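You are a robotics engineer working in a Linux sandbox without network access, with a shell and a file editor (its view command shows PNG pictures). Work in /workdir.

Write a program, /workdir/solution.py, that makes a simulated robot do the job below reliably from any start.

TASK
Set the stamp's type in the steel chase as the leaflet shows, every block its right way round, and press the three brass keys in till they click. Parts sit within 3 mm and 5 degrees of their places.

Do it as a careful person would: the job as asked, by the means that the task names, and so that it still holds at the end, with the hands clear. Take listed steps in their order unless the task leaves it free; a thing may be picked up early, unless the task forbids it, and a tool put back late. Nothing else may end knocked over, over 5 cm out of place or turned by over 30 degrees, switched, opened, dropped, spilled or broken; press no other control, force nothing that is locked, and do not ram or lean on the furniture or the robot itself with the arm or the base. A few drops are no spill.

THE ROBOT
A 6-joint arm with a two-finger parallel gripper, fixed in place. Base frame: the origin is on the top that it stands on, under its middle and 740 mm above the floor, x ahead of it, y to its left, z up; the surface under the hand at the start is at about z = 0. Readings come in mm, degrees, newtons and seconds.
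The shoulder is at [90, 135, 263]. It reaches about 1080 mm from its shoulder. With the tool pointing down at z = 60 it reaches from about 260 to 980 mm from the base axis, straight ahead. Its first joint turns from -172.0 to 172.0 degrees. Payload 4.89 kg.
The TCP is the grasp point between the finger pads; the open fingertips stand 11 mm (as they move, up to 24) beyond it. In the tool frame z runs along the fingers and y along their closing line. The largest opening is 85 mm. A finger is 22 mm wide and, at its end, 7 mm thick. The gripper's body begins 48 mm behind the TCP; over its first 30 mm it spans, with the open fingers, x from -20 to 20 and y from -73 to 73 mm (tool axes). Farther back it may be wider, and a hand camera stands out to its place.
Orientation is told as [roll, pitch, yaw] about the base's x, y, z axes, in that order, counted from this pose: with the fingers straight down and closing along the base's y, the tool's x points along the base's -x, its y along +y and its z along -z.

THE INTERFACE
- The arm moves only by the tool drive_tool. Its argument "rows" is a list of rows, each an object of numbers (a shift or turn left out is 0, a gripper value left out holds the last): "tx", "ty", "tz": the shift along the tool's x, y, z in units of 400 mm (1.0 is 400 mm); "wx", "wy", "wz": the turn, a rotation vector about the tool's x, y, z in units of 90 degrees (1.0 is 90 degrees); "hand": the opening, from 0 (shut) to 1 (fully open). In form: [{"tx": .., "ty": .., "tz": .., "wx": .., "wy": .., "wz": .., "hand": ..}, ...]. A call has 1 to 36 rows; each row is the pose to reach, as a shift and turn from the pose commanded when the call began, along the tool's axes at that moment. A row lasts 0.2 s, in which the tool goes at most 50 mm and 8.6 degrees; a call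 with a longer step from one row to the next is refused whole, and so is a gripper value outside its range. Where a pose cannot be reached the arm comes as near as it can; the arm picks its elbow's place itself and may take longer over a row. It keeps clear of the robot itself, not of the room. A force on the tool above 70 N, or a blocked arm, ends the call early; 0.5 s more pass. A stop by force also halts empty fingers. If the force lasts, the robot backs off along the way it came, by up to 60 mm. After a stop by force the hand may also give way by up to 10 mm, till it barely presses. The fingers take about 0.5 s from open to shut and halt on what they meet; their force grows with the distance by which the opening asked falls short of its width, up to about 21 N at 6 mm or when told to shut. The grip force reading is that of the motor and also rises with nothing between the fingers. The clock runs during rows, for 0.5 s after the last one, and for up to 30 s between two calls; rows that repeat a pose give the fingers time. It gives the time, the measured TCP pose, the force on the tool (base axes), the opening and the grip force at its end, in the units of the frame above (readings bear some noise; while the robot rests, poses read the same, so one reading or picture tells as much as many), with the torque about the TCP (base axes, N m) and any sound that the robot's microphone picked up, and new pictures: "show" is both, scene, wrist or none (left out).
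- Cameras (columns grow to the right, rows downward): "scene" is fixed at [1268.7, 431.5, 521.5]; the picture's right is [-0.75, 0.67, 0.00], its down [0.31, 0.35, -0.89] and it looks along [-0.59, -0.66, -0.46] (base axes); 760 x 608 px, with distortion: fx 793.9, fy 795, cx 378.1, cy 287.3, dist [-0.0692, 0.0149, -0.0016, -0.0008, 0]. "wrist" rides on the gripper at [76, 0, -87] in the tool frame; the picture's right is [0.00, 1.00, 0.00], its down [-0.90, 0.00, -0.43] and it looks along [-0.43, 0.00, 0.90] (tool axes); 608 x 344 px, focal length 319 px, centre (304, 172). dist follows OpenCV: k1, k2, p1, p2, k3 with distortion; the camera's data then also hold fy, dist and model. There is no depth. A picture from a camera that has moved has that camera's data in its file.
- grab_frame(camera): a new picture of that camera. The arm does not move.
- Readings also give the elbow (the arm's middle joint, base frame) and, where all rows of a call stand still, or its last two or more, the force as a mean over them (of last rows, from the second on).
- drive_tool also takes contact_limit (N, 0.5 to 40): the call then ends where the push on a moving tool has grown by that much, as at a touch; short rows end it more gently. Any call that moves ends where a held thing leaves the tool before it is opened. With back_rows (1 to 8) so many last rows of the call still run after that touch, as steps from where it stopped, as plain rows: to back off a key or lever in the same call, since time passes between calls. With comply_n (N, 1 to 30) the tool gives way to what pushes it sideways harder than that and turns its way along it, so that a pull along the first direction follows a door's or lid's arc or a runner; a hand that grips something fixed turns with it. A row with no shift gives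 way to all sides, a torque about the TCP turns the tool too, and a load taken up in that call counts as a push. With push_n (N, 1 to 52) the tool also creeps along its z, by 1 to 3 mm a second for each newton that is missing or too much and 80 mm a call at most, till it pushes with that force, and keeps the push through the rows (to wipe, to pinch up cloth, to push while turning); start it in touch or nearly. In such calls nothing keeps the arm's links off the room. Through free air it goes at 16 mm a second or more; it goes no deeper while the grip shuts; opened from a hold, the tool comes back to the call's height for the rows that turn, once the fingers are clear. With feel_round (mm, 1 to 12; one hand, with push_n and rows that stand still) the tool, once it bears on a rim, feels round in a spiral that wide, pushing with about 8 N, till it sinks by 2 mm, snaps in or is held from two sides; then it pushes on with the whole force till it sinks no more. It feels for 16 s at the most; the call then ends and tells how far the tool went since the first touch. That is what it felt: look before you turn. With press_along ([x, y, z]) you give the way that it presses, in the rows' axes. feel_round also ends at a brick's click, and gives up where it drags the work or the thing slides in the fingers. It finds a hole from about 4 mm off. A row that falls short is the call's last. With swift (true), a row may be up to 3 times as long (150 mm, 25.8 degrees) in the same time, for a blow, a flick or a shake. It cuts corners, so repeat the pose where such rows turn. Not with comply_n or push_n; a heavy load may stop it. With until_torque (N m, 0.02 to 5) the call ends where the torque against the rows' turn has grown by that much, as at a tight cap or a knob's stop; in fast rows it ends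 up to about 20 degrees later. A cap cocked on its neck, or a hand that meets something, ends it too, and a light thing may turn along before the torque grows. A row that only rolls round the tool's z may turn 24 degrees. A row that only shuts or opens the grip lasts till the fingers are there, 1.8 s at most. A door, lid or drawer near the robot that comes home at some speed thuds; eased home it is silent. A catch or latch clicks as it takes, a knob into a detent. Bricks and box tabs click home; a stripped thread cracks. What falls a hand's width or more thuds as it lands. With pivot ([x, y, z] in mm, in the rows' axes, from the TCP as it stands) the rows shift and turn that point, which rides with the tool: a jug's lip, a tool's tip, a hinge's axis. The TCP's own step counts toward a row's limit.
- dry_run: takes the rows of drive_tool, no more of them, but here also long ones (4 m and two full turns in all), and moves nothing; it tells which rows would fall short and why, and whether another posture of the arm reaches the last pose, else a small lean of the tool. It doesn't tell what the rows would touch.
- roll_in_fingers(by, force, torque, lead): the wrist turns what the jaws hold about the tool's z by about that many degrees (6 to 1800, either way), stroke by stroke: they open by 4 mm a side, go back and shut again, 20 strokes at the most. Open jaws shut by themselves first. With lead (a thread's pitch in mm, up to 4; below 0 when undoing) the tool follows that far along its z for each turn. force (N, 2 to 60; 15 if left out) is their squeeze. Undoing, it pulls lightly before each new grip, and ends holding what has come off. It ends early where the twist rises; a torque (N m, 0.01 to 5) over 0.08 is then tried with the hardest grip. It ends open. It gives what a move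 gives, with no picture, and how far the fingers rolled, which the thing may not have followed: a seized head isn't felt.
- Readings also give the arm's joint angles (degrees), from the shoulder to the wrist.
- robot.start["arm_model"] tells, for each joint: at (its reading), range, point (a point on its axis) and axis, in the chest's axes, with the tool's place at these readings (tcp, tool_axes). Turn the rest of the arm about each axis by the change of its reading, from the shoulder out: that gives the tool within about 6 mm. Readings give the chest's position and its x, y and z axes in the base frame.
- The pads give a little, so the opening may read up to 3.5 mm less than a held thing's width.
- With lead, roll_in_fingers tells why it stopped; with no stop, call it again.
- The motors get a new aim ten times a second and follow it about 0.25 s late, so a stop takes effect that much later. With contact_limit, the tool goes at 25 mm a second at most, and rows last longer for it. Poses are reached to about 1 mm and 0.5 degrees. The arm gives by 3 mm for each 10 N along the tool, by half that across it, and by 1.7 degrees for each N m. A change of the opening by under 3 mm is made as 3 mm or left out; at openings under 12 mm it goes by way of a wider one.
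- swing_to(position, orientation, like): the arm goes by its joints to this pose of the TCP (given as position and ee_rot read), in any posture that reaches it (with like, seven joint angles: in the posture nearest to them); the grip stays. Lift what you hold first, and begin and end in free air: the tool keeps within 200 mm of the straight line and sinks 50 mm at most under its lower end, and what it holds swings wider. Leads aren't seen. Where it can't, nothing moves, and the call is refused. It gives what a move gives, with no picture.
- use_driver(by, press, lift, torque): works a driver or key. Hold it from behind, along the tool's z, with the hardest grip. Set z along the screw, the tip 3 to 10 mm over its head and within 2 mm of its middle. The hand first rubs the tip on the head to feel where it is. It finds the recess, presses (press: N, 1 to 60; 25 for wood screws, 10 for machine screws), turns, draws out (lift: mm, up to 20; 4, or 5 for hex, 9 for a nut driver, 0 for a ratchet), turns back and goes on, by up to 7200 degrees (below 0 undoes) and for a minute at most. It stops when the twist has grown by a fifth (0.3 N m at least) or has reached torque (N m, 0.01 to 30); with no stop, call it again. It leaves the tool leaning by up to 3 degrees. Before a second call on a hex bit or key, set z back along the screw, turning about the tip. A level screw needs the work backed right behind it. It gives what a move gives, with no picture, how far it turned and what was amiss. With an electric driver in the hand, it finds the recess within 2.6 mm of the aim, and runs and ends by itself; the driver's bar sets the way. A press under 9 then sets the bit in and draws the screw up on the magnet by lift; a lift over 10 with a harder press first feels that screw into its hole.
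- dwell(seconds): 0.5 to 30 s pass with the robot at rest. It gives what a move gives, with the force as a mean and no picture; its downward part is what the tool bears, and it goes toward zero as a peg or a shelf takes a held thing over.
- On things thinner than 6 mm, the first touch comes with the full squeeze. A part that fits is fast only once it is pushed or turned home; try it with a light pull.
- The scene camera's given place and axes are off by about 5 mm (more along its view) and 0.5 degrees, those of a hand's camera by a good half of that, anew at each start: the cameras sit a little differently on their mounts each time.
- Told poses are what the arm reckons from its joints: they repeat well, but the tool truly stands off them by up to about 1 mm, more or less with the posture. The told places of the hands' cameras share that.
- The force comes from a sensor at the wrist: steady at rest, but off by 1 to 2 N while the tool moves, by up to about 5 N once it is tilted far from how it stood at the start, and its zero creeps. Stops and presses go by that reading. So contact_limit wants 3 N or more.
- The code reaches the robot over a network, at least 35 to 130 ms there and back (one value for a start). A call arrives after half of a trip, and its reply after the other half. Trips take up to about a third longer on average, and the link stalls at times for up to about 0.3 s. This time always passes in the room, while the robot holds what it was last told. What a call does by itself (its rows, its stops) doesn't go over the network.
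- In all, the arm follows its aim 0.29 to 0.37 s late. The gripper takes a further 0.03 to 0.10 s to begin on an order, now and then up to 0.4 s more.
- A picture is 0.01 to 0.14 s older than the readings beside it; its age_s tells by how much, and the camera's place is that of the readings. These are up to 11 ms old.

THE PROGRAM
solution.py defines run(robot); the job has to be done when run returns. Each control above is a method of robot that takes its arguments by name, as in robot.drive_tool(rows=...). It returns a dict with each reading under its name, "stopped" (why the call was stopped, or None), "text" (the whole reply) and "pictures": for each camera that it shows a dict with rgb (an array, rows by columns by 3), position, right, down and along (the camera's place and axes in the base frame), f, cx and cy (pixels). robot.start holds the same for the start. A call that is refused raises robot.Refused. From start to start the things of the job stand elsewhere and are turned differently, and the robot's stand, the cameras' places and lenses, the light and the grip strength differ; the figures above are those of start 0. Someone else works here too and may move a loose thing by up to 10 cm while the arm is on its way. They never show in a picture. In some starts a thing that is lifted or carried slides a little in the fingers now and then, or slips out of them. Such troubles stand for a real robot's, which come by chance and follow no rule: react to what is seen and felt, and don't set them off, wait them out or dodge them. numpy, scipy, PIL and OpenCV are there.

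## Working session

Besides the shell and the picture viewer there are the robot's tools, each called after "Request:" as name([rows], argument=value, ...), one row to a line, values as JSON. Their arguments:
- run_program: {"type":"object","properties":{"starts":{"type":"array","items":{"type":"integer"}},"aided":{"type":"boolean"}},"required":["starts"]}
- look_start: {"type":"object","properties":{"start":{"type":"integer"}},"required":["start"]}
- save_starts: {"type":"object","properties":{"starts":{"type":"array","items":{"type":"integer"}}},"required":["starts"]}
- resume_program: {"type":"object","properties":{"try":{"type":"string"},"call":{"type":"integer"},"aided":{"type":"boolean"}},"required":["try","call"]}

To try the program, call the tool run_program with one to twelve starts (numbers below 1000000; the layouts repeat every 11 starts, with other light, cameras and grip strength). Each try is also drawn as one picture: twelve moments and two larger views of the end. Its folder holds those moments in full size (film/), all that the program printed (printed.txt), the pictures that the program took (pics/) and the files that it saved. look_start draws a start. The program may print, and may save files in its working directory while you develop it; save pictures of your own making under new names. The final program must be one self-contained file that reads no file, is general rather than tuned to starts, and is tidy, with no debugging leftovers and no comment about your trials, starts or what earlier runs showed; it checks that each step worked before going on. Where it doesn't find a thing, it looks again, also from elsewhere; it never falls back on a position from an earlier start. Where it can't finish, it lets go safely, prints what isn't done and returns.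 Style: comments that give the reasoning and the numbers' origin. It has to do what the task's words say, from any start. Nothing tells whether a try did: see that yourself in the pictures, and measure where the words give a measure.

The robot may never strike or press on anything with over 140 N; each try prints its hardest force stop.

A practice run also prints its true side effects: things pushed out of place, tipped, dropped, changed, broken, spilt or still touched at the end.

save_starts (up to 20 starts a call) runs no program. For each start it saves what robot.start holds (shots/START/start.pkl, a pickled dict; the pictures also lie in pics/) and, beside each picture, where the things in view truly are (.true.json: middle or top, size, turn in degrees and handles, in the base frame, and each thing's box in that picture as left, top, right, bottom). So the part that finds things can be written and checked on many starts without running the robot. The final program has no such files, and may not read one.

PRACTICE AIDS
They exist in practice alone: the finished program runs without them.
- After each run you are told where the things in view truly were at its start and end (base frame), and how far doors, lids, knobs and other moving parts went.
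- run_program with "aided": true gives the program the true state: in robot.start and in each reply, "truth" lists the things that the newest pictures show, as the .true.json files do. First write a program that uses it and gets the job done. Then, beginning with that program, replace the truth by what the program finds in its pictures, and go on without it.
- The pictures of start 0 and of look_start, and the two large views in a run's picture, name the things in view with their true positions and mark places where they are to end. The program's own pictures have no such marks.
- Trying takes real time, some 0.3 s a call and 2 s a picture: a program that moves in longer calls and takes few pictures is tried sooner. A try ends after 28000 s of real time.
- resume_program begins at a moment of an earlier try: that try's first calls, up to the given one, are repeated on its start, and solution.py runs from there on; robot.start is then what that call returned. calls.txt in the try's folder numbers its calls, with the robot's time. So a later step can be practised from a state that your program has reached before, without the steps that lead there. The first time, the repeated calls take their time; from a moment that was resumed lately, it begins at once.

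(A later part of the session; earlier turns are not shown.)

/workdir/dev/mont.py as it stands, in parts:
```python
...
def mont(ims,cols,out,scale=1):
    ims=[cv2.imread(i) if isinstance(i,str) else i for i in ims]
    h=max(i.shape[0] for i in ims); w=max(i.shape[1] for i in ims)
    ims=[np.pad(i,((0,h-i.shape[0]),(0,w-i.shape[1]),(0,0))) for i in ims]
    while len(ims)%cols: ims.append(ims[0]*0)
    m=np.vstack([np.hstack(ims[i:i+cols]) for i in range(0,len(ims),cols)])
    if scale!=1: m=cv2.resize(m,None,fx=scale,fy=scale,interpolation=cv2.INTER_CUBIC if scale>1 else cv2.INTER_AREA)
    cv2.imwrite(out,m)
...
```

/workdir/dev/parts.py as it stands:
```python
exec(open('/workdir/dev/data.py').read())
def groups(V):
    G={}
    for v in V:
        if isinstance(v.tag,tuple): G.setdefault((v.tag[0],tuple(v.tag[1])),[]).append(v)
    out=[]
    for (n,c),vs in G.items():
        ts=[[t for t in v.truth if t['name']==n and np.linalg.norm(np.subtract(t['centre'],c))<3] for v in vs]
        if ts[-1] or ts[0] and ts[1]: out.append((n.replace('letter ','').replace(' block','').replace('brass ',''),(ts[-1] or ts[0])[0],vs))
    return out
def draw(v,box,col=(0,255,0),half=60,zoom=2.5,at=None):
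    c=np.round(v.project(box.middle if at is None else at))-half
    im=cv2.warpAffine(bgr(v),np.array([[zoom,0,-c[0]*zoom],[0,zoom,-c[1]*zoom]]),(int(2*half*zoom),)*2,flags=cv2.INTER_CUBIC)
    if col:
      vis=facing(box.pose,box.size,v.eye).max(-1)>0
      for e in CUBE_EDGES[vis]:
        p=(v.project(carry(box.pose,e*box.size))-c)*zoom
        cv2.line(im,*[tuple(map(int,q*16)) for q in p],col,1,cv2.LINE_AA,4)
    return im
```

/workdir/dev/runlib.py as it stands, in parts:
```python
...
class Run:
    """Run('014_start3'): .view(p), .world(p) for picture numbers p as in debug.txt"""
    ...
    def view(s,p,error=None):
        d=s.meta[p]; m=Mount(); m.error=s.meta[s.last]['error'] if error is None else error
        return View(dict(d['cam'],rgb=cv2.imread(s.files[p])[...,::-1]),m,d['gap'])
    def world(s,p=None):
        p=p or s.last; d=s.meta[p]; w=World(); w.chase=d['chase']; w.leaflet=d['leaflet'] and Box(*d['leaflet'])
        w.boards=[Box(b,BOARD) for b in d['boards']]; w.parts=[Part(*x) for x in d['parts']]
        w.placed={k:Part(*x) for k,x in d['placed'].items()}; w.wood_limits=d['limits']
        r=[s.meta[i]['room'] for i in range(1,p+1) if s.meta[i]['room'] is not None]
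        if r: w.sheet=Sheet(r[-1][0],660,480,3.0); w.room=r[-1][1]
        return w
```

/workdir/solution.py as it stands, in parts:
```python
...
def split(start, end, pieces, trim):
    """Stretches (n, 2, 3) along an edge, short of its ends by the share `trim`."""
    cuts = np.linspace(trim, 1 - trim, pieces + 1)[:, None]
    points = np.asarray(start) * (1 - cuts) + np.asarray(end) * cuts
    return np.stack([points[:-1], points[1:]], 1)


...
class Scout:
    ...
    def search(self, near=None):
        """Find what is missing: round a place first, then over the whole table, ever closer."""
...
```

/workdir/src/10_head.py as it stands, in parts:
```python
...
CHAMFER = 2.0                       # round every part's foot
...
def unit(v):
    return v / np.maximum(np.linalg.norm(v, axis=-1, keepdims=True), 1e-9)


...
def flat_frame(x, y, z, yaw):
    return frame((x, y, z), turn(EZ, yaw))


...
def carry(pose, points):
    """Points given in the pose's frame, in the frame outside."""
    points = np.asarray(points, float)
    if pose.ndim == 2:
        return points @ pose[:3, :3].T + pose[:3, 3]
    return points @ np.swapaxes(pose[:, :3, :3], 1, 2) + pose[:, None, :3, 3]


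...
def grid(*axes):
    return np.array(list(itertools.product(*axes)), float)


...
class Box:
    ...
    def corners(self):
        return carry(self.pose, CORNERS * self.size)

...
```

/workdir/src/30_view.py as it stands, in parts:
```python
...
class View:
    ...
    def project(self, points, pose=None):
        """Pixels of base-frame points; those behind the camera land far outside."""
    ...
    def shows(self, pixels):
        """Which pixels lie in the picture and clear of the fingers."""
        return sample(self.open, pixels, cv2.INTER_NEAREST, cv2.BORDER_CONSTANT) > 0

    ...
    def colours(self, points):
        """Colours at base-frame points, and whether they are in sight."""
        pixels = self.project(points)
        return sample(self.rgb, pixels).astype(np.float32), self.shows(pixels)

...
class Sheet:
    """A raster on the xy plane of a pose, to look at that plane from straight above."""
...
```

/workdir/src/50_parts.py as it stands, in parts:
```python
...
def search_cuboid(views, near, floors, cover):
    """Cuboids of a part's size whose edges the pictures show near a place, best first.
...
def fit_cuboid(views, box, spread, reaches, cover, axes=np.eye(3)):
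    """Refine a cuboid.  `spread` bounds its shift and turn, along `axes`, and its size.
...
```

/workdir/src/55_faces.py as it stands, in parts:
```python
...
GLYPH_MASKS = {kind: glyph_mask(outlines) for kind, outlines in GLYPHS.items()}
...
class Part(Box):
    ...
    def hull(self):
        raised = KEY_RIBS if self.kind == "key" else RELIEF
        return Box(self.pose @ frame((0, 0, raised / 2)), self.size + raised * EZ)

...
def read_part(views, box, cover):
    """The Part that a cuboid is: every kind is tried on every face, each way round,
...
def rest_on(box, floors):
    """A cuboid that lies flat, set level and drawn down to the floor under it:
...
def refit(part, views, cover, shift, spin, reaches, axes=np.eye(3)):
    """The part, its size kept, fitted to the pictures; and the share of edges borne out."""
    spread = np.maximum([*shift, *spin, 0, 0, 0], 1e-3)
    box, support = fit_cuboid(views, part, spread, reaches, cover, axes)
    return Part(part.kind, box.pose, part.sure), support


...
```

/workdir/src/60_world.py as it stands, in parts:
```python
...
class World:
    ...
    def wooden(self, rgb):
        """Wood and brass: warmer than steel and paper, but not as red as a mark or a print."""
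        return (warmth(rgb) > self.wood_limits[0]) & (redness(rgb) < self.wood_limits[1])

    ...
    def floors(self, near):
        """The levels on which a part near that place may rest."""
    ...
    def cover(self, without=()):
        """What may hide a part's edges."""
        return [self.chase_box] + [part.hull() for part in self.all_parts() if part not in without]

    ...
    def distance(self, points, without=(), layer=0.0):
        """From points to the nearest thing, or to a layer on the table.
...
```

View /workdir/v/a.png

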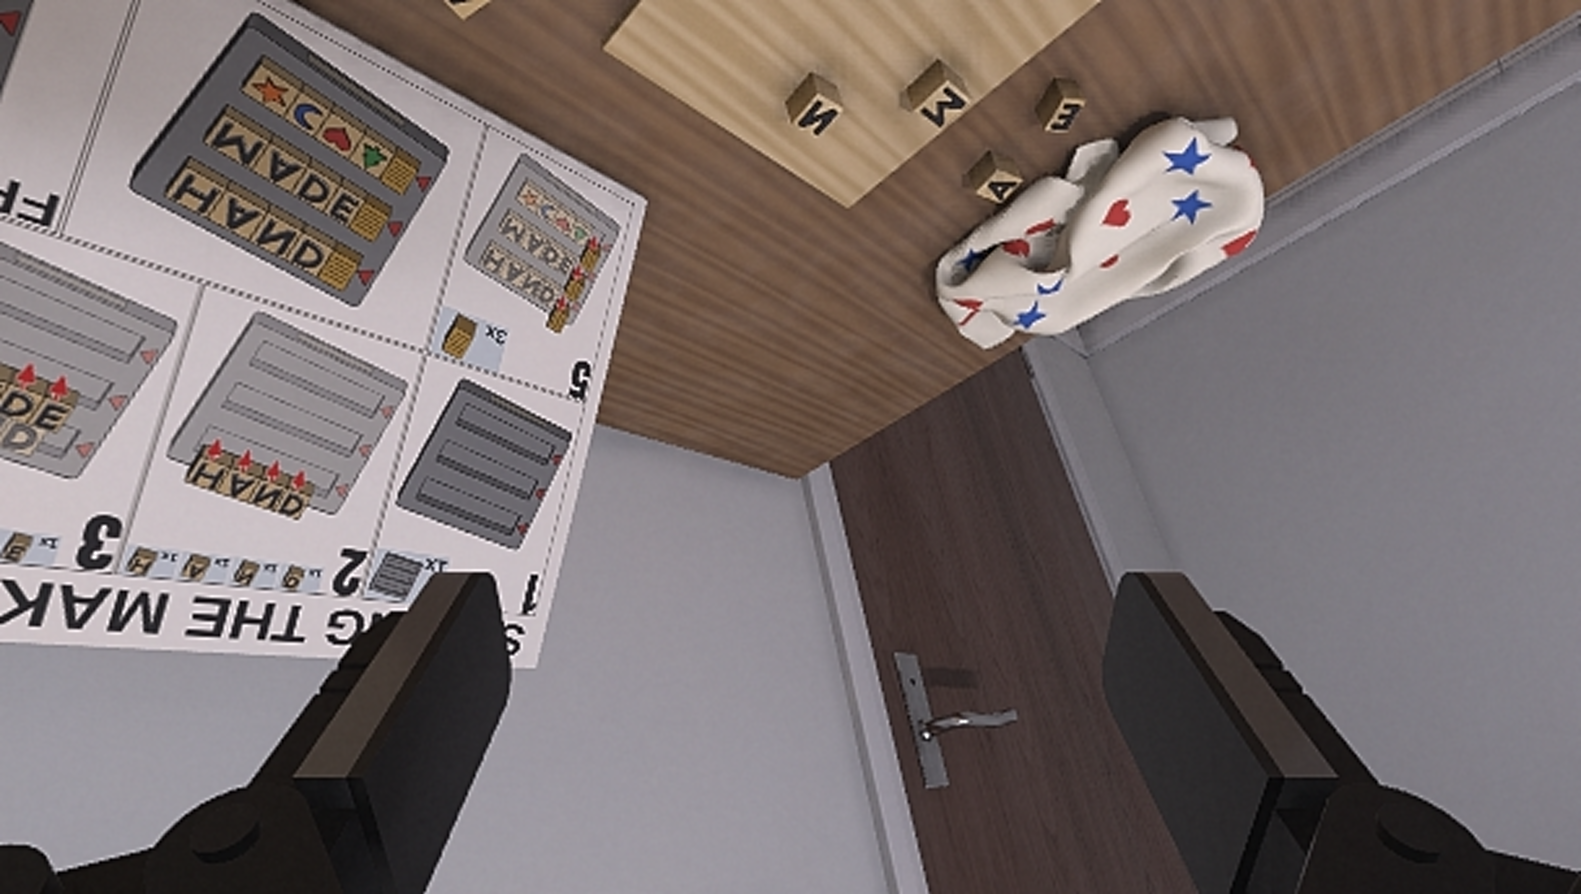

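```bash
cd /workdir && cat > /tmp/sym.py <<'E'
exec(open('/workdir/dev/runlib.py').read())
acc={}
for name in ['018_start6','018_start7','019_start1','019_start2','019_start4','019_start5']:
    r=Run(name)
    w=r.world()
    for p,d in r.meta.items():
        if not d['truth']: continue
        wp=r.world(p) if False else None
        v=None
        for t in d['truth']:
            k={'letter h block':'H','letter n block':'N','brass key':'key'}.get(t['name'])
            if not k or t['tilt']>2: continue
            c=np.array(t['centre'])
            if np.linalg.norm(np.array(d['cam']['position'])-c)>200: continue
            if d['gap']<28: continue
            v=v or r.view(p)
            if unit(v.eye-c)[2]<0.75: continue
            pose=flat_frame(c[0],c[1],c[2]+(11.5 if k!='key' else 11),t['yaw'])
            sh=Sheet(pose,16,16,0.1)
            rgb,seen=v.colours(sh.points)
            if not seen.all(): continue
            g=np.log(rgb.mean(-1)+8)
            if k!='key':
                # centre on the glyph
                m=cv2.resize(GLYPH_MASKS[k],None,fx=2.5,fy=2.5)[201-110:201+111,201-110:201+111]
                res=cv2.matchTemplate(-g,m,cv2.TM_CCOEFF_NORMED); _,s,_,loc=cv2.minMaxLoc(res)
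                if s<0.8: continue
                M=np.float32([[1,0,50-loc[0]],[0,1,50-loc[1]]]); rgb=cv2.warpAffine(rgb,M,rgb.shape[1::-1],borderMode=cv2.BORDER_REPLICATE)
            acc.setdefault(k,[]).append(rgb/rgb[60:-60,60:-60].mean())
ims=[]
for k,a in acc.items():
    m=np.mean(a,0); print(k,len(a))
    ims+= [np.clip(m[::-1,:,::-1]*110,0,255).astype(np.uint8), np.clip(m[:,::-1,::-1]*110,0,255).astype(np.uint8), np.clip(128+200*(m-m[::-1,::-1])[::-1,:,::-1],0,255).astype(np.uint8)]
mont(ims,3,'/workdir/v/a.png')
E
python3 /tmp/sym.py
```

```text
H 71
N 77
key 105
```

View /workdir/v/a.png

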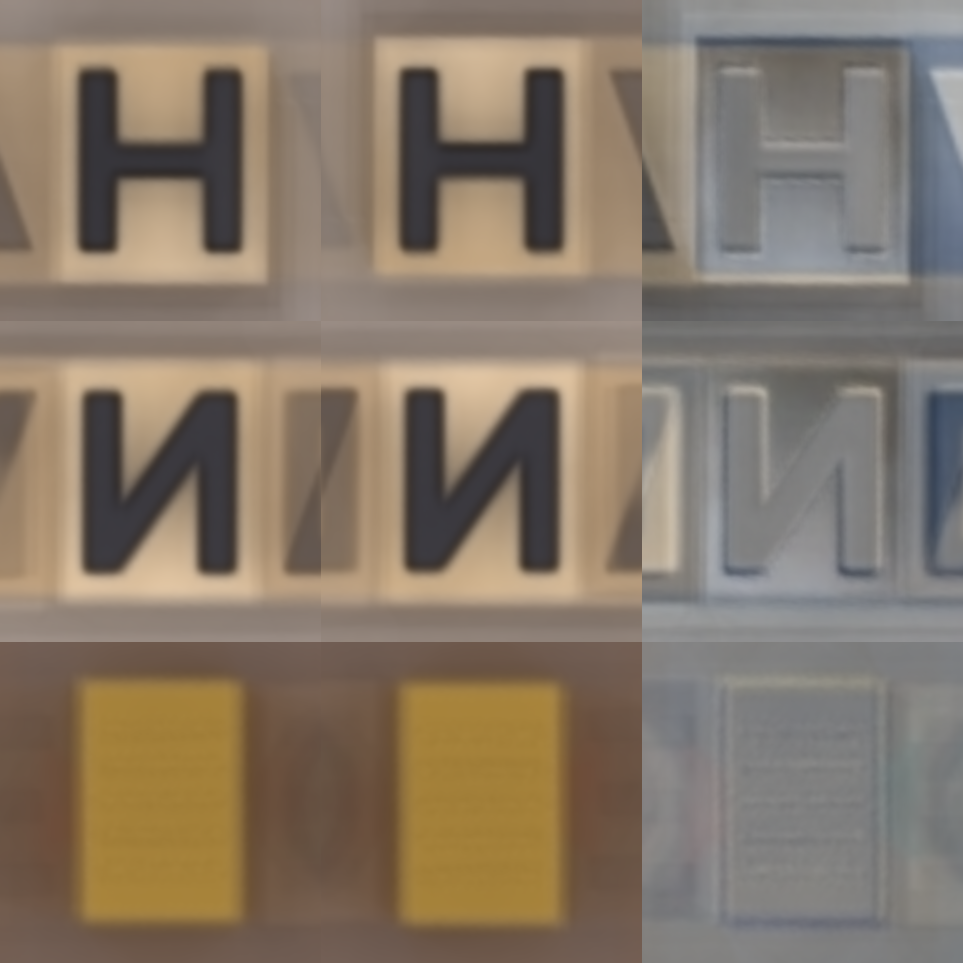

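Request:
run_program(starts=[8,9,10,0], aided=true)

```text
start 8: the program ran to its end; ended at 1146 s after 445 calls; force stops 0; side effects: none; picture: runs/020_start8/film.png
truly, at the start (base frame, mm): letter h block middle [541.0, -686.0, 21.0], turned 139.0 degrees; letter a block middle [740.0, -591.0, 12.0], turned 85.0 degrees; letter n block middle [529.0, -887.0, 12.0], turned -83.0 degrees; letter d block middle [540.0, -612.0, 12.0], turned 71.0 degrees; letter m block middle [632.0, -777.0, 21.0], turned -133.0 degrees; letter a block middle [503.0, -709.0, 21.0], turned 99.0 degrees; letter d block middle [632.0, -686.0, 21.0], turned -39.0 degrees; letter e block middle [695.0, -834.0, 12.0], turned 93.0 degrees; star block middle [289.0, -435.0, 21.0], turned 129.0 degrees; moon block middle [338.0, -526.0, 21.0], turned -82.0 degrees; heart block middle [148.0, -372.0, 12.0], turned 65.0 degrees; tree block middle [209.0, -477.0, 21.0], turned -50.0 degrees; brass key middle [399.0, -404.0, 17.0], turned 41.0 degrees; brass key middle [298.0, -387.0, 17.0], turned 0.0 degrees; brass key middle [317.0, -293.0, 8.0], turned 41.0 degrees; ornament board middle [289.0, -435.0, 5.0], turned 135.0 degrees
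truly, at the end (base frame, mm): letter h block middle [400.0, -565.0, 20.0], turned 135.0 degrees; letter a block middle [449.0, -552.0, 20.0], turned 135.0 degrees; letter n block middle [430.0, -595.0, 20.0], turned 135.0 degrees; letter d block middle [444.0, -609.0, 20.0], turned 135.0 degrees; letter m block middle [433.0, -536.0, 20.0], turned 135.0 degrees; letter a block middle [415.0, -580.0, 20.0], turned 135.0 degrees; letter d block middle [464.0, -567.0, 20.0], turned 135.0 degrees; letter e block middle [476.0, -579.0, 20.0], turned 135.0 degrees; star block middle [463.0, -504.0, 20.0], turned 135.0 degrees; moon block middle [477.0, -518.0, 20.0], turned 135.0 degrees; heart block middle [491.0, -532.0, 20.0], turned 135.0 degrees; tree block middle [506.0, -547.0, 20.0], turned 135.0 degrees; brass key middle [520.0, -560.0, 19.0], turned 135.0 degrees; brass key middle [457.0, -622.0, 19.0], turned 135.0 degrees; brass key middle [488.0, -591.0, 19.0], turned 136.0 degrees; steel chase middle [459.0, -562.0, 10.0], turned 135.0 degrees
Row 2, E: the arm can't get there.
Row 1, key: the part slipped out.
All type is set and the three keys have clicked.

start 9: the program ran to its end; ended at 1080 s after 435 calls; force stops 0; side effects: none; picture: runs/020_start9/film.png
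truly, at the start (base frame, mm): letter h block middle [720.0, -511.0, 21.0], turned -56.0 degrees; letter a block middle [844.0, -528.0, 21.0], turned 75.0 degrees; letter n block middle [702.0, -600.0, 21.0], turned -49.0 degrees; letter d block middle [747.0, -465.0, 21.0], turned 130.0 degrees; letter m block middle [792.0, -600.0, 21.0], turned -133.0 degrees; letter a block middle [597.0, -502.0, 12.0], turned -161.0 degrees; letter d block middle [792.0, -510.0, 21.0], turned -39.0 degrees; letter e block middle [686.0, -663.0, 8.0], turned 153.0 degrees; star block middle [474.0, -272.0, 21.0], turned 128.0 degrees; moon block middle [469.0, -405.0, 21.0], turned -1.0 degrees; heart block middle [323.0, -144.0, 12.0], turned -136.0 degrees; tree block middle [371.0, -280.0, 21.0], turned -171.0 degrees; brass key middle [584.0, -192.0, 8.0], turned -42.0 degrees; brass key middle [530.0, -143.0, 8.0], turned -23.0 degrees; brass key middle [443.0, -136.0, 11.0], turned 109.0 degrees; ornament board middle [474.0, -272.0, 5.0], turned 134.0 degrees
truly, at the end (base frame, mm): letter h block middle [577.0, -388.0, 20.0], turned -45.0 degrees; letter a block middle [626.0, -375.0, 20.0], turned 135.0 degrees; letter n block middle [607.0, -419.0, 20.0], turned -45.0 degrees; letter d block middle [621.0, -433.0, 20.0], turned 135.0 degrees; letter m block middle [609.0, -359.0, 20.0], turned 135.0 degrees; letter a block middle [592.0, -404.0, 20.0], turned 135.0 degrees; letter d block middle [641.0, -390.0, 20.0], turned 135.0 degrees; letter e block middle [653.0, -402.0, 20.0], turned 135.0 degrees; star block middle [640.0, -327.0, 20.0], turned 135.0 degrees; moon block middle [655.0, -341.0, 20.0], turned 135.0 degrees; heart block middle [668.0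, -355.0, 20.0], turned 135.0 degrees; tree block middle [683.0, -370.0, 20.0], turned 135.0 degrees; brass key middle [665.0, -414.0, 19.0], turned 136.0 degrees; brass key middle [696.0, -383.0, 19.0], turned 135.0 degrees; brass key middle [634.0, -446.0, 19.0], turned 136.0 degrees; steel chase middle [636.0, -385.0, 10.0], turned 135.0 degrees
All type is set and the three keys have clicked.

start 10: the program ran to its end; ended at 1582 s after 572 calls; force stops 0; side effects: none; picture: runs/020_start10/film.png
truly, at the start (base frame, mm): letter h block middle [647.0, -581.0, 21.0], turned 139.0 degrees; letter a block middle [918.0, -601.0, 12.0], turned 129.0 degrees; letter n block middle [670.0, -703.0, 21.0], turned 86.0 degrees; letter d block middle [615.0, -517.0, 12.0], turned 70.0 degrees; letter m block middle [738.0, -671.0, 21.0], turned -133.0 degrees; letter a block middle [547.0, -579.0, 12.0], turned 69.0 degrees; letter d block middle [739.0, -593.0, 21.0], turned -154.0 degrees; letter e block middle [865.0, -672.0, 12.0], turned 39.0 degrees; star block middle [397.0, -300.0, 21.0], turned 132.0 degrees; moon block middle [508.0, -591.0, 12.0], turned 23.0 degrees; heart block middle [239.0, -372.0, 12.0], turned -22.0 degrees; tree block middle [366.0, -469.0, 12.0], turned 34.0 degrees; brass key middle [512.0, -282.0, 17.0], turned 34.0 degrees; brass key middle [440.0, -253.0, 20.0], turned 138.0 degrees; brass key middle [388.0, -235.0, 17.0], turned 86.0 degrees; ornament board middle [397.0, -300.0, 5.0], turned 138.0 degrees
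truly, at the end (base frame, mm): letter h block middle [506.0, -459.0, 20.0], turned 135.0 degrees; letter a block middle [555.0, -446.0, 20.0], turned 135.0 degrees; letter n block middle [536.0, -489.0, 20.0], turned 135.0 degrees; letter d block middle [570.0, -461.0, 20.0], turned 135.0 degrees; letter m block middle [539.0, -430.0, 20.0], turned 135.0 degrees; letter a block middle [521.0, -475.0, 20.0], turned 135.0 degrees; letter d block middle [550.0, -503.0, 20.0], turned 135.0 degrees; letter e block middle [582.0, -474.0, 20.0], turned 135.0 degrees; star block middle [569.0, -398.0, 20.0], turned 135.0 degrees; moon block middle [583.0, -413.0, 20.0], turned 135.0 degrees; heart block middle [597.0, -426.0, 20.0], turned 135.0 degrees; tree block middle [612.0, -441.0, 20.0], turned 135.0 degrees; brass key middle [594.0, -485.0, 19.0], turned 136.0 degrees; brass key middle [563.0, -517.0, 19.0], turned 136.0 degrees; brass key middle [625.0, -454.0, 19.0], turned 134.0 degrees; steel chase middle [565.0, -456.0, 10.0], turned 135.0 degrees
Row 2, A: the part slipped out.
Row 2, D: the part slipped out.
Row 2, E: the part slipped out.
Row 3, tree: the part slipped out.
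Row 3, key: the part slipped out.
Row 3, key: the part slipped out.
All type is set and the three keys have clicked.

start 0: the program ran to its end; ended at 1028 s after 401 calls; force stops 0; side effects: none; picture: runs/020_start0/film.png
truly, at the start (base frame, mm): letter h block middle [712.0, -232.0, 12.0], turned -32.0 degrees; letter a block middle [1022.0, -77.0, 21.0], turned 26.0 degrees; letter n block middle [950.0, -214.0, 21.0], turned 82.0 degrees; letter d block middle [846.0, -111.0, 21.0], turned -19.0 degrees; letter m block middle [996.0, -153.0, 21.0], turned -88.0 degrees; letter a block middle [868.0, -217.0, 21.0], turned -174.0 degrees; letter d block middle [941.0, -82.0, 21.0], turned 78.0 degrees; letter e block middle [963.0, -349.0, 12.0], turned -40.0 degrees; star block middle [541.0, -137.0, 21.0], turned 175.0 degrees; moon block middle [572.0, -212.0, 21.0], turned -41.0 degrees; heart block middle [336.0, -141.0, 12.0], turned -129.0 degrees; tree block middle [577.0, -269.0, 12.0], turned -90.0 degrees; brass key middle [614.0, -122.0, 17.0], turned -38.0 degrees; brass key middle [518.0, -54.0, 17.0], turned 93.0 degrees; brass key middle [467.0, -96.0, 17.0], turned -27.0 degrees; ornament board middle [541.0, -137.0, 5.0], turned -179.0 degrees
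truly, at the end (base frame, mm): letter h block middle [683.0, -167.0, 20.0], turned 0.0 degrees; letter a block middle [708.0, -123.0, 20.0], turned -180.0 degrees; letter n block middle [725.0, -167.0, 20.0], turned 0.0 degrees; letter d block middle [745.0, -167.0, 20.0], turned 180.0 degrees; letter m block middle [685.0, -123.0, 20.0], turned -180.0 degrees; letter a block middle [704.0, -167.0, 20.0], turned 180.0 degrees; letter d block middle [729.0, -123.0, 20.0], turned -180.0 degrees; letter e block middle [746.0, -123.0, 20.0], turned -180.0 degrees; star block middle [684.0, -79.0, 20.0], turned 180.0 degrees; moon block middle [704.0, -79.0, 20.0], turned 180.0 degrees; heart block middle [724.0, -79.0, 20.0], turned 180.0 degrees; tree block middle [744.0, -79.0, 20.0], turned 180.0 degrees; brass key middle [763.0, -167.0, 19.0], turned 180.0 degrees; brass key middle [763.0, -123.0, 19.0], turned -180.0 degrees; brass key middle [763.0, -79.0, 19.0], turned 180.0 degrees; steel chase middle [722.0, -123.0, 10.0], turned 180.0 degrees
All type is set and the three keys have clicked.
```

```bash
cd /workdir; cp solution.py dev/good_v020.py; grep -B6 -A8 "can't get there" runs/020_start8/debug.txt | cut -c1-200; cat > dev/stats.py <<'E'
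import sys,glob,re,numpy as np
def col(pat,lines):
    out=[]
    for r,l in lines:
        m=re.search(pat,l)
        if m: out.append((float(m.group(1)),r,l))
    return sorted(out)
lines=[(f.split('/')[1],l.strip()) for a in sys.argv[1:] for f in glob.glob('runs/%s*/debug.txt'%a) for l in open(f)]
def show(title,c,n=3,top=False):
    print('==',title,len(c),'median %.2f'%np.median([x[0] for x in c]) if c else '')
    for v,r,l in (c[::-1] if top else c)[:n]: print('    ',r,l[:170])
show('take support',col(r' take \w+ ([\d.]+)',lines),4)
show('chase support',col(r' chase ([\d.]+)',lines))
show('held support',col(r' held ([\d.]+)',lines))
show('sits block',col(r' sits (?!key)\w+ ([\d.]+)',lines))
show('sits key',col(r' sits key ([\d.]+)',lines))
show('press',col(r' press (\d+)',lines),top=True)
show('inspect support',col(r' inspect .*\(([\d.]+) [\d.]+ [-\d.]+\)\)',lines))
show('inspect least',col(r' inspect .*\([\d.]+ ([\d.]+) [-\d.]+\)\)',lines))
show('inspect merit',col(r' inspect .*\([\d.]+ [\d.]+ ([-\d.]+)\)\)',lines))
print('inspect None',sum('] None' in l for r,l in lines))
E
python3 dev/stats.py 018 019 020
```

```text
c198 p90 400s   down [-6.2  0.2  8.3]
c202 p90 406s   down [-13.6   0.2  -0.5]
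c204 p90 411s   slid [0.6 0.2 0.5]
c207 p91 414s   sits D 0.74 0.24 [-0.8  0.   0. ] ((letter d block [-1.3 -0.   0.4] 0 0) (steel chase [ 6.5 -0.8 -9.6] 0 0))
c207 p91 414s stage E skew 12 0 up 1.00 1.00 [ 537.5 -371.1   10.6]
c211 p92 421s take E 0.82 [-0.1  0.5  0.1] lean 45 24.00 36.80
c217 p92 432s TROUBLE E the arm can't get there
c226 p95 448s inspect [ 524.6 -333.8   12.1] (E True [ 524.2 -334.9   10.3] 1.00 (0.62 0.73 0.78)) 3
c227 p96 450s take E 0.85 [-0.   0.1  0.1] lean 0 24.00 34.00
c232 p97 457s   chase 0.97 [0.5 0.6 0.2] 0.04
c232 p97 457s   held 0.96 [-0.2 -0.   0. ] [0.  0.3 0. ] ((letter e block [-0.2 -1.5  0.1] 0 0))
c234 p97 461s   down [-5.9 -0.2 -0.4]
c236 p97 464s   slid [-0.3 -0.   0.9]
c239 p98 467s   sits E 0.77 0.24 [-0.8  0.   0. ] ((letter e block [-0.5 -1.2  0.1] 0 0))
c241 p99 472s take star 0.79 [ 0.2 -0.1  0.1] lean 0 24.00 34.00
== take support 248 median 0.87
     019_start2 c70 p65 185s take H 0.61 [ 0.5  0.3 -0.1] lean 0 24.00 34.00
     018_start7 c278 p166 648s take E 0.65 [-0.2  0.2 -0. ] lean 0 24.00 34.00
     019_start2 c219 p99 460s take D 0.65 [ 0.1  0.1 -0.1] lean 0 24.00 34.00
     019_start5 c129 p82 289s take D 0.65 [-0.1  0.2 -0.1] lean 0 24.00 34.00
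== chase support 150 median 0.95
     019_start1 c296 p130 635s   chase 0.81 [0.3 0.1 0.1] -0.02
     019_start1 c190 p100 420s   chase 0.83 [-0.7 -0.1 -0. ] 0.04
     020_start10 c337 p157 779s   chase 0.83 [0.3 0.  0.2] -0.05
== held support 150 median 0.92
     018_start7 c223 p155 575s   held 0.62 [-0.3  0.  -0.1] [ 0.   1.1 -0. ] ((letter d block [0.7 0.  1.3] 0 0))
     019_start2 c252 p107 528s   held 0.70 [-0.3 -0.  -0.1] [-0.   1.2  0. ] ((letter e block [0.5 0.5 1.5] 0 0))
     018_start7 c376 p187 823s   held 0.71 [-0.1  0.   0.1] [ 0.   1.2 -0. ] ((tree block [0.1 0.  1. ] 0 0))
== sits block 240 median 0.82
     019_start1 c505 p170 1028s   sits star 0.62 0.30 [-0.8  0.   0. ] ((star block [0.3 0.  0.6] 0 0))
     019_start2 c262 p108 545s   sits E 0.63 0.26 [-1.6  0.   0. ] ((letter e block [-2.2  0.   1.1] 0 0))
     020_start10 c182 p107 432s   sits D 0.66 0.16 [-1.6  0.7  0. ] ((letter d block [-1.4 -0.1  0.6] 0 0))
== sits key 63 median 0.96
     019_start2 c447 p143 927s   sits key 0.84 [-1.2 -0.3  0.4] ((brass key [-1.6 -0.4  0.5] 0 0))
     019_start5 c468 p158 982s   sits key 0.85 [-0.4 -1.   0. ] ((brass key [-0.4 -1.2  0.5] 0 0))
     018_start6 c576 p214 1138s   sits key 0.88 [-1.1 -0.4 -0.2] ((brass key [-0.2 -0.1  0.3] 180 0))
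== press 59 median 7.00
     020_start9 c432 p142 864s   press 12 [-1.2  0.3 11. ] [-0.   0.1 -0.1]
     020_start9 c389 p135 780s   press 12 [-1.2  1.  11. ] [-0.8 -0.2 -0. ]
     020_start9 c346 p128 698s   press 12 [-1.1  0.4 10.4] [-0.1  0.1 -0.1]
== inspect support 248 median 0.79
     019_start5 c38 p37 81s inspect [207.9 748.1  20.3] (M True [203.7 746.   18.9] 1.00 (0.56 0.63 0.72)) 3
     020_start8 c44 p41 109s inspect [ 527.7 -888.8   12.1] (N True [ 528.  -887.4   10.9] 1.00 (0.57 0.69 0.73)) 3
     018_start6 c404 p166 812s inspect [294.  -63.3  12. ] (key True [283.3 -38.8  11.9] -0.00 (0.58 0.54 0.18)) 3
== inspect least 248 median 0.79
     018_start6 c404 p166 812s inspect [294.  -63.3  12. ] (key True [283.3 -38.8  11.9] -0.00 (0.58 0.54 0.18)) 3
     018_start7 c31 p31 72s inspect [ 704.1 -254.2   20.5] (M True [ 696.3 -252.7   18.7] 1.00 (0.67 0.58 0.77)) 3
     019_start1 c53 p50 127s inspect [873.   11.1  20.9] (D True [868.7  11.5  19.4] 1.00 (0.73 0.58 0.52)) 3
== inspect merit 248 median 0.72
     018_start6 c404 p166 812s inspect [294.  -63.3  12. ] (key True [283.3 -38.8  11.9] -0.00 (0.58 0.54 0.18)) 3
     018_start7 c60 p59 164s inspect [ 134.1 -251.9   20.5] (key False [ 133.9 -249.6   16.7] 0.00 (0.67 0.60 0.25)) 5
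     019_start4 c60 p57 155s inspect [403.8  11.   16.2] (key False [399.   -0.8  11.8] -0.47 (0.82 0.86 0.25)) 5
inspect None 34
```

```bash
cd /workdir && sed -n '212,226p' runs/020_start8/calls.txt | cut -c1-260; grep -h " down " runs/0{18,19,20}*/debug.txt | awk '{print}' | python3 -c "
import sys,re
L=[l for l in sys.stdin]
z=[float(re.findall(r'[-\d.]+',l.split('[')[1])[2]) for l in L]
print(len(z),[l.strip() for l,v in zip(L,z) if v>2.5])"
cat > /tmp/none.py <<'E'
exec(open('/workdir/dev/runlib.py').read())
import re,sys
for f in sorted(sum([glob.glob('/workdir/runs/%s*/debug.txt'%a) for a in sys.argv[1:]],[])):
    name=f.split('/')[-2]; r=None
    for l in open(f):
        if 'inspect' in l and '] None' in l:
            r=r or Run(name); p=int(l.split()[1][1:]); near=np.array(re.findall(r'[-\d.]+',l.split('[')[1].split(']')[0]),float)
            T=[t for t in r.meta[p]['truth'] or [] if 'block' in t['name'] or 'key' in t['name']]
            if not T: print(name,p,near,'nothing in view'); continue
            t=min(T,key=lambda t:np.linalg.norm((t['centre']-near)[:2]))
            known=[x for x in r.meta[p]['parts']+list(r.meta[p]['placed'].values()) if np.linalg.norm(x[1][:3,3]-t['centre'])<6]
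            print(name,p,near,t['name'],'%.0f'%np.linalg.norm((t['centre']-near)[:2]),t['tilt'],'known' if known else '',l.split()[-1])
E
python3 /tmp/none.py 018 019 020
```

```text
212 569.4 s drive_tool
213 571.8 s drive_tool
214 573.4 s drive_tool
215 574.9 s drive_tool
216 578.9 s drive_tool
217 583.3 s drive_tool
218 584.9 s drive_tool
219 586.5 s drive_tool
220 591.1 s drive_tool
221 592.7 s drive_tool
222 594.0 s drive_tool
223 595.3 s drive_tool
224 598.2 s drive_tool
225 602.3 s drive_tool
226 606.7 s drive_tool
159 ['c562 p211 1118s   down [ 0.1 -0.2  3.3]', 'c362 p184 802s   down [-6.2  0.   9.6]', 'c472 p207 1001s   down [-0.3 -0.5  3.5]', 'c526 p218 1087s   down [ 0.9 -0.1  4.8]', 'c398 p149 815s   down [-0.7  0.   3.7]', 'c449 p160 926s   down [ 0.3 -0.2  3.9]', 'c491 p167 1006s   down [-0.1  0.   3.7]', 'c289 p113 593s   down [-6.1  0.3  9.1]', 'c359 p126 732s   down [-0.3  0.6  3.8]', 'c346 p125 675s   down [-0.2  0.   3.1]', 'c171 p89 345s   down [-6.1 -0.  10.1]', 'c208 p95 403s   down [-5.7 -0.1  9.7]', 'c448 p155 942s   down [ 1.1 -0.2  9.2]', 'c427 p183 941s   down [-5.9  0.6 10.1]', 'c450 p186 982s   down [-0.  -0.3  3.3]', 'c490 p193 1068s   down [-0.1  0.2  2.6]', 'c77 p64 192s   down [-6.3  0.1  8.7]', 'c198 p90 400s   down [-6.2  0.2  8.3]', 'c267 p103 513s   down [-5.6  0.3 10.3]', 'c80 p71 226s   down [-6.1  0.1  4.1]', 'c378 p134 765s   down [0.3 0.1 3.9]']
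018_start6 56 [ 709.8 -135.8   20.7] letter m block 76 0 known 3
018_start6 62 [ 352.5 -299.2   16.2] moon block 61 0 known 3
018_start6 65 [ 158.5 -292.    16.2] heart block 40 0 known 3
018_start6 68 [ 899.7 -107.    11.7] letter m block 181 0 known 3
018_start6 135 [ 360.3 -254.9   16.5] moon block 38 0  3
018_start6 170 [402.7 -16.2  12. ] brass key 72 90  3
018_start6 204 [ 539.9 -102.1   26.5] brass key 35 0  3
018_start7 37 [ 659.6 -384.1   11.5] letter e block 92 0 known 3
018_start7 68 [  98.3 -213.8   16. ] brass key 50 90 known 3
018_start7 71 [ 533.7 -341.5   16. ] letter a block 63 0 known 3
018_start7 74 [ 313.8 -326.6   16. ] moon block 32 90 known 3
018_start7 88 [  98.3 -213.8   16. ] brass key 50 90 known 3
018_start7 91 [ 659.2 -482.1   11.5] letter n block 6 90  3
018_start7 94 [ 733.7 -348.4   16. ] letter e block 26 0 known 3
018_start7 97 [ 537.7 -345.6   16. ] letter a block 66 0 known 3
018_start7 100 [ 123.7 -361.9   16. ] heart block 76 90 known 3
018_start7 103 [ 317.8 -332.7   16. ] moon block 29 90 known 3
018_start7 106 [ 534.5 -161.5   16. ] letter d block 43 0 known 3
018_start7 109 [1020.9 -555.5   11.5] letter e block 373 0 known 3
018_start7 130 [ 104.3 -211.8   16. ] brass key 48 90 known 3
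019_start1 59 [1157.    30.9   11.9] letter e block 91 0 known 3
019_start1 73 [649.6 187.8  11.9] letter h block 100 90  3
019_start1 115 [1076.9  -11.5   12. ] letter e block 61 90  3
019_start5 119 [107.7 441.4  25.3] star block 23 0 known 3
020_start10 28 [ 507.3 -591.    11.8] letter a block 41 90 known 3
020_start10 67 [ 909.3 -723.    11.8] letter e block 68 0 known 3
020_start10 70 [ 841.4 -748.6   11.8] letter e block 80 0 known 3
020_start10 73 [ 559.7 -620.6   16.3] letter a block 43 90 known 3
020_start10 133 [ 659.5 -279.6   11.9] letter d block 49 0  3
020_start10 145 [ 658.9 -277.2   12. ] letter e block 28 90  3
020_start10 176 [ 438.8 -477.9   11.8] tree block 42 0  3
020_start10 198 [ 491.4 -205.8   11.8] brass key 80 90  3
020_start10 207 [ 523.8 -129.5   11.8] brass key 52 90  3
020_start8 114 [ 479.4 -371.3   12.4] brass key 83 90  3
```

```bash
cd /workdir && grep -n "inspect" runs/018_start7/debug.txt | sed -n '18,36p' | cut -c1-150; cat > /tmp/v.py <<'E'
exec(open('/workdir/dev/runlib.py').read())
r=Run('018_start7')
mont([r.files[p] for p in (89,90,91)],3,'/workdir/v/a.png',0.8)
w=r.world(91); near=np.array([659.2,-482.1,11.5]); vs=[r.view(p) for p in (89,90,91)]
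print([t for t in r.meta[91]['truth'] if 'n block' in t['name']])
for v in vs: print(v.eye-near, v.project(near))
for s,b in search_cuboid(vs,near,w.floors(near),w.cover()): print(round(s,2),b.middle,b.size,b.pose[2,:3])
E
python3 /tmp/v.py
```

```text
18:c75 p74 222s inspect [ 313.8 -326.6   16. ] None 3
19:c89 p88 261s inspect [  98.3 -213.8   16. ] None 3
20:c92 p91 276s inspect [ 659.2 -482.1   11.5] None 3
21:c95 p94 289s inspect [ 733.7 -348.4   16. ] None 3
22:c98 p97 301s inspect [ 537.7 -345.6   16. ] None 3
23:c102 p100 314s inspect [ 123.7 -361.9   16. ] None 3
24:c105 p103 326s inspect [ 317.8 -332.7   16. ] None 3
25:c108 p106 339s inspect [ 534.5 -161.5   16. ] None 3
26:c112 p109 352s inspect [1020.9 -555.5   11.5] None 3
27:c133 p130 397s inspect [ 104.3 -211.8   16. ] None 3
28:c138 p135 429s inspect [ 657.2 -480.1   11.5] (N False [ 654.5 -478.7    9.5] -0.00 (0.76 0.75 0.27)) 5
43:c185 p146 509s inspect [614.2 -30.8  11.6] (N True [613.9 -31.7   9.7] -0.00 (0.62 0.66 0.71)) 4
47:c201 p150 548s inspect [614.5 -31.7  11.6] (N True [614.8 -31.5  10.2] 1.00 (0.80 0.77 0.78)) 3
93:c321 p175 728s inspect [614.5 -31.4  11.7] (moon True [614.4 -31.7  10.4] 1.00 (0.70 0.74 0.72)) 3
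103:c350 p182 784s inspect [614.8 -32.5  11.9] (heart True [615.  -32.6  10.3] 1.00 (0.76 0.81 0.82)) 3
120:c396 p192 861s inspect [615.4 -31.8  11.8] (key True [615.2 -32.2  10.7] 1.00 (0.81 0.86 0.67)) 3
134:c442 p201 948s inspect [615.1 -31.3  11.4] (key False [615.5 -31.    7.5] -0.00 (0.69 0.77 0.37)) 5
138:c457 p205 980s inspect [615.3 -31.6  11.4] (key True [615.4 -32.   10.9] 1.00 (0.84 0.87 0.74)) 3
152:c498 p212 1040s inspect [614.6 -31.9  11.5] (key True [614.6 -31.6   7.5] -0.00 (0.82 0.83 0.78)) 3
[{'name': 'letter n block', 'centre': [654.0, -480.0, 10.0], 'size': [20.0, 24.0, 23.0], 'yaw': -128.0, 'tilt': 90, 'foot_top_z': [0.0, 20.0]}, {'name': 'moon block', 'centre': [345.0, -322.0, 12.0], 'size': [18.0, 24.0, 23.0], 'yaw': 109.0, 'tilt': 90, 'foot_top_z': [0.0, 24.0]}]
[111.6  39.8 151.9] [297. 179.]
[-46.5  47.3 146.1] [235.2 147.4]
[ 14.  -82.3 135.4] [299.   91.7]
12.98 [ 654.1 -479.     9.8] [21.9 23.8 18.5] [0. 0. 1.]
11.36 [ 654.3 -479.1   10.3] [20.8 18.1 24. ] [-0.   1.   0.1]
11.29 [ 654.4 -478.8    6.7] [21.3 23.9 25.3] [0. 0. 1.]
10.91 [ 653.6 -479.9   10.6] [24.9 20.7 17.8] [-0.   0.2  1. ]
10.74 [ 653.9 -478.6   10.7] [21.8 23.9 16.3] [-0.   0.1  1. ]
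```

View /workdir/v/a.png

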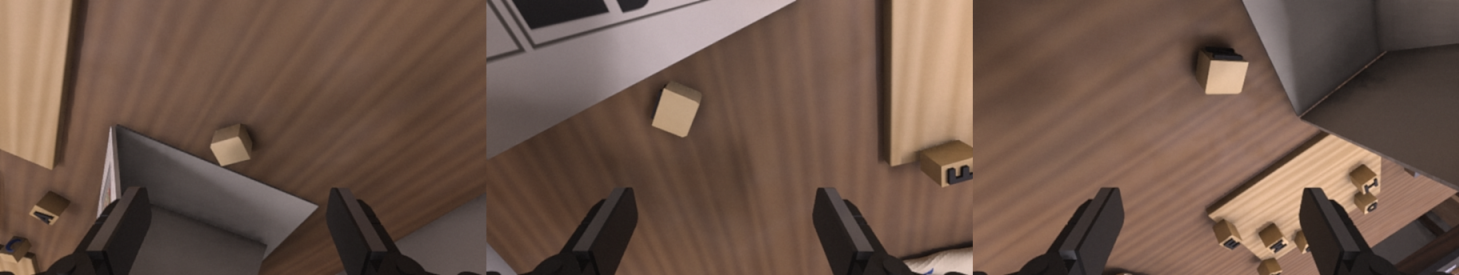

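```bash
cd /workdir && cat > /tmp/v.py <<'E'
exec(open('/workdir/dev/runlib.py').read())
def explain(views, near, floors, cover):
    for s, box in search_cuboid(views, near, floors, cover)[:4]:
        box,s0 = fit_cuboid(views, box, [3, 3, 3, 6, 6, 6, 3, 3, 3], (3, 2, 1.5, 1.5), cover)
        flat = rest_on(box, floors)
        part, merit = read_part(views, flat or box, cover)
        tilt = 0 if flat else 5
        part, support = refit(part, views, cover, (2, 2, 1), (tilt, tilt, 5), (2, 1.5, 1.5))
        least = min(refit(part, [view], cover, (0.3,) * 3, (0.3,) * 3, (1.5,))[1] for view in views if view.shows(view.project(part.middle)) or view is views[-1])
        print('   s %.1f s0 %.2f'%(s,s0),box.middle,(flat or box).size,'flat' if flat else 'lean',part.kind,part.sure,'support %.2f least %.2f merit %.2f'%(support,least,merit))
if __name__=='__main__':
  for f in sorted(sum([glob.glob('/workdir/runs/%s*/debug.txt'%a) for a in sys.argv[1:]],[])):
    name=f.split('/')[-2]; r=None
    for l in open(f):
        if 'inspect' in l and '] None' in l:
            r=r or Run(name); p=int(l.split()[1][1:]); near=np.array(re.findall(r'[-\d.]+',l.split('[')[1].split(']')[0]),float)
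            w=r.world(p); print(name,p,near)
            explain([r.view(q) for q in (p-2,p-1,p)],near,w.floors(near),w.cover())
E
python3 /tmp/v.py 018 019 020 > /tmp/none.txt; grep -A4 "018_start7 91\|020_start10 28" /tmp/none.txt; python3 - <<'E'
import re
L=open('/tmp/none.txt').read().split('\n'); out=[]
for l in L:
    if not l.startswith(' '): h=l; continue
    m=re.search(r's0 ([\d.]+).*support ([\d.]+) least ([\d.]+) merit ([-\d.]+)',l); out.append((float(m[2]),h[:16],l))
for o in sorted(out)[::-1][:14]: print(o[1],o[2])
E
```

```text
018_start7 91 [ 659.2 -482.1   11.5]
   s 13.0 s0 0.67 [ 653.9 -479.2    9.1] [21.3 23.8 19.5] flat H False support 0.53 least 0.52 merit 0.25
   s 11.4 s0 0.67 [ 653.9 -479.2    9.1] [21.3 19.5 23.8] flat H False support 0.53 least 0.53 merit 0.25
   s 11.3 s0 0.62 [ 654.5 -478.9    7.2] [21.3 24.2 19.7] flat H False support 0.48 least 0.49 merit 0.26
   s 10.9 s0 0.67 [ 653.9 -479.2    9.1] [23.8 21.3 19.5] flat H False support 0.53 least 0.53 merit 0.25
--
020_start10 28 [ 507.3 -591.    11.8]
   s 1.2 s0 0.36 [ 529.  -573.1   11.8] [25.3 20.  24. ] flat M False support 0.34 least 0.17 merit 0.23
   s 1.1 s0 0.40 [ 526.8 -573.6   13. ] [21.3 24.8 22.2] lean A False support 0.43 least 0.10 merit 0.26
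   s 0.7 s0 0.41 [ 526.9 -573.5   12.9] [21.2 24.7 22.2] lean A False support 0.43 least 0.10 merit 0.27
   s 0.4 s0 0.32 [ 528.1 -572.4   12.3] [21.4 22.3 22.4] flat A False support 0.36 least 0.13 merit 0.24
018_start6 204 [    s 5.4 s0 0.58 [ 521.4 -118.1   10.7] [25.8 20.3 21.5] lean M False support 0.69 least 0.60 merit 0.13
018_start7 91 [     s 13.0 s0 0.67 [ 653.9 -479.2    9.1] [21.3 23.8 19.5] flat H False support 0.53 least 0.52 merit 0.25
018_start7 91 [     s 11.4 s0 0.67 [ 653.9 -479.2    9.1] [21.3 19.5 23.8] flat H False support 0.53 least 0.53 merit 0.25
018_start7 91 [     s 10.9 s0 0.67 [ 653.9 -479.2    9.1] [23.8 21.3 19.5] flat H False support 0.53 least 0.53 merit 0.25
020_start10 70 [    s 4.0 s0 0.52 [ 859.7 -752.6   10.5] [21.3 18.8 25. ] lean D False support 0.50 least 0.41 merit 0.25
018_start6 204 [    s 5.0 s0 0.48 [ 522.5 -117.8   11.9] [20.5 18.9 26. ] lean D False support 0.49 least 0.47 merit 0.09
018_start7 91 [     s 11.3 s0 0.62 [ 654.5 -478.9    7.2] [21.3 24.2 19.7] flat H False support 0.48 least 0.49 merit 0.26
020_start10 70 [    s 4.0 s0 0.50 [ 861.1 -750.8   12. ] [24.8 18.4 21.2] lean moon False support 0.47 least 0.41 merit 0.19
018_start7 109 [    s 2.5 s0 0.32 [1027.5 -545.    12.5] [16.  25.6 24.3] lean E False support 0.47 least 0.43 merit -0.09
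020_start10 70 [    s 4.1 s0 0.47 [ 860.4 -750.9   10.6] [24.8 21.5 24.1] lean M False support 0.46 least 0.36 merit 0.29
020_start10 145     s 1.2 s0 0.41 [ 663.7 -297.9   12.8] [16.2 21.6 22. ] lean E False support 0.46 least 0.39 merit 0.21
020_start10 73 [    s 1.6 s0 0.36 [ 568.7 -629.6   13.5] [15.  25.  19.8] lean E False support 0.44 least 0.27 merit 0.17
020_start10 70 [    s 4.2 s0 0.43 [ 860.6 -750.9    7.6] [27.1 24.3 15.1] flat E False support 0.44 least 0.41 merit -0.35
018_start7 88 [     s 2.0 s0 0.31 [  85.9 -223.9   12.2] [26.  20.7 21.9] lean M False support 0.44 least 0.32 merit 0.08
```

```bash
cd /workdir && cat > dev/gates.py <<'E'
# features of all first-three-view inspections in the given runs, with truth -> /tmp/gates_<arg>.pkl
exec(open('/workdir/dev/runlib.py').read())
out=[]
for f in sorted(sum([glob.glob('/workdir/runs/%s*/debug.txt'%a) for a in sys.argv[2:]],[])):
    name=f.split('/')[-2]; r=Run(name)
    for l in open(f):
        if ' inspect ' not in l: continue
        p=int(l.split()[1][1:]); near=np.array(re.findall(r'[-\d.]+',l.split('[')[1].split(']')[0]),float); n=int(l.split()[-1])
        ps=list(range(p-n+1,p+1))[:3]; w=r.world(ps[-1]); views=[r.view(q) for q in ps]; cover=w.cover(); floors=w.floors(near)
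        T=[t for q in ps for t in r.meta[q]['truth'] or [] if 'block' in t['name'] or 'key' in t['name']]
        for s, box in search_cuboid(views, near, floors, cover)[:4]:
            box,s0 = fit_cuboid(views, box, [3, 3, 3, 6, 6, 6, 3, 3, 3], (3, 2, 1.5, 1.5), cover)
            flat = rest_on(box, floors)
            part, merit = read_part(views, flat or box, cover)
            tilt = 0 if flat else 5
            part, support = refit(part, views, cover, (2, 2, 1), (tilt, tilt, 5), (2, 1.5, 1.5))
            least = min(refit(part, [view], cover, (0.3,) * 3, (0.3,) * 3, (1.5,))[1] for view in views if view.shows(view.project(part.middle)) or view is views[-1])
            inside = carry(part.pose, grid(*[np.linspace(-6, 6, 5)] * 3))
            rgb = np.concatenate([c[seen] for c, seen in (view.colours(inside) for view in views)])
            err=min([np.linalg.norm(t['centre']-part.hull().middle) for t in T]+[999])
            clash = (any(other.distance(part.middle) < 4 for other in cover[1:]), part.corners()[:, 2].min() < floors.min() - 1.5 * CHAMFER)
            out.append(dict(name=name,p=p,s=s/len(views),s0=s0,support=support,least=least,merit=merit,wood=w.wooden(rgb).mean() if len(rgb) else 0,err=err,flat=flat is not None,sure=part.sure,kind=part.kind,clash=clash))
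pickle.dump(out,open('/tmp/gates_%s.pkl'%sys.argv[1],'wb'))
E
(OMP_NUM_THREADS=1 python3 dev/gates.py a 018 019_start1 019_start2 019_start4 & OMP_NUM_THREADS=1 python3 dev/gates.py b 019_start5 020; wait); ls -la /tmp/gates*
```

```text
-rw-r--r-- 1 agent agent 110442 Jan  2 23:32 /tmp/gates_a.pkl
-rw-r--r-- 1 agent agent  94777 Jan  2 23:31 /tmp/gates_b.pkl
```

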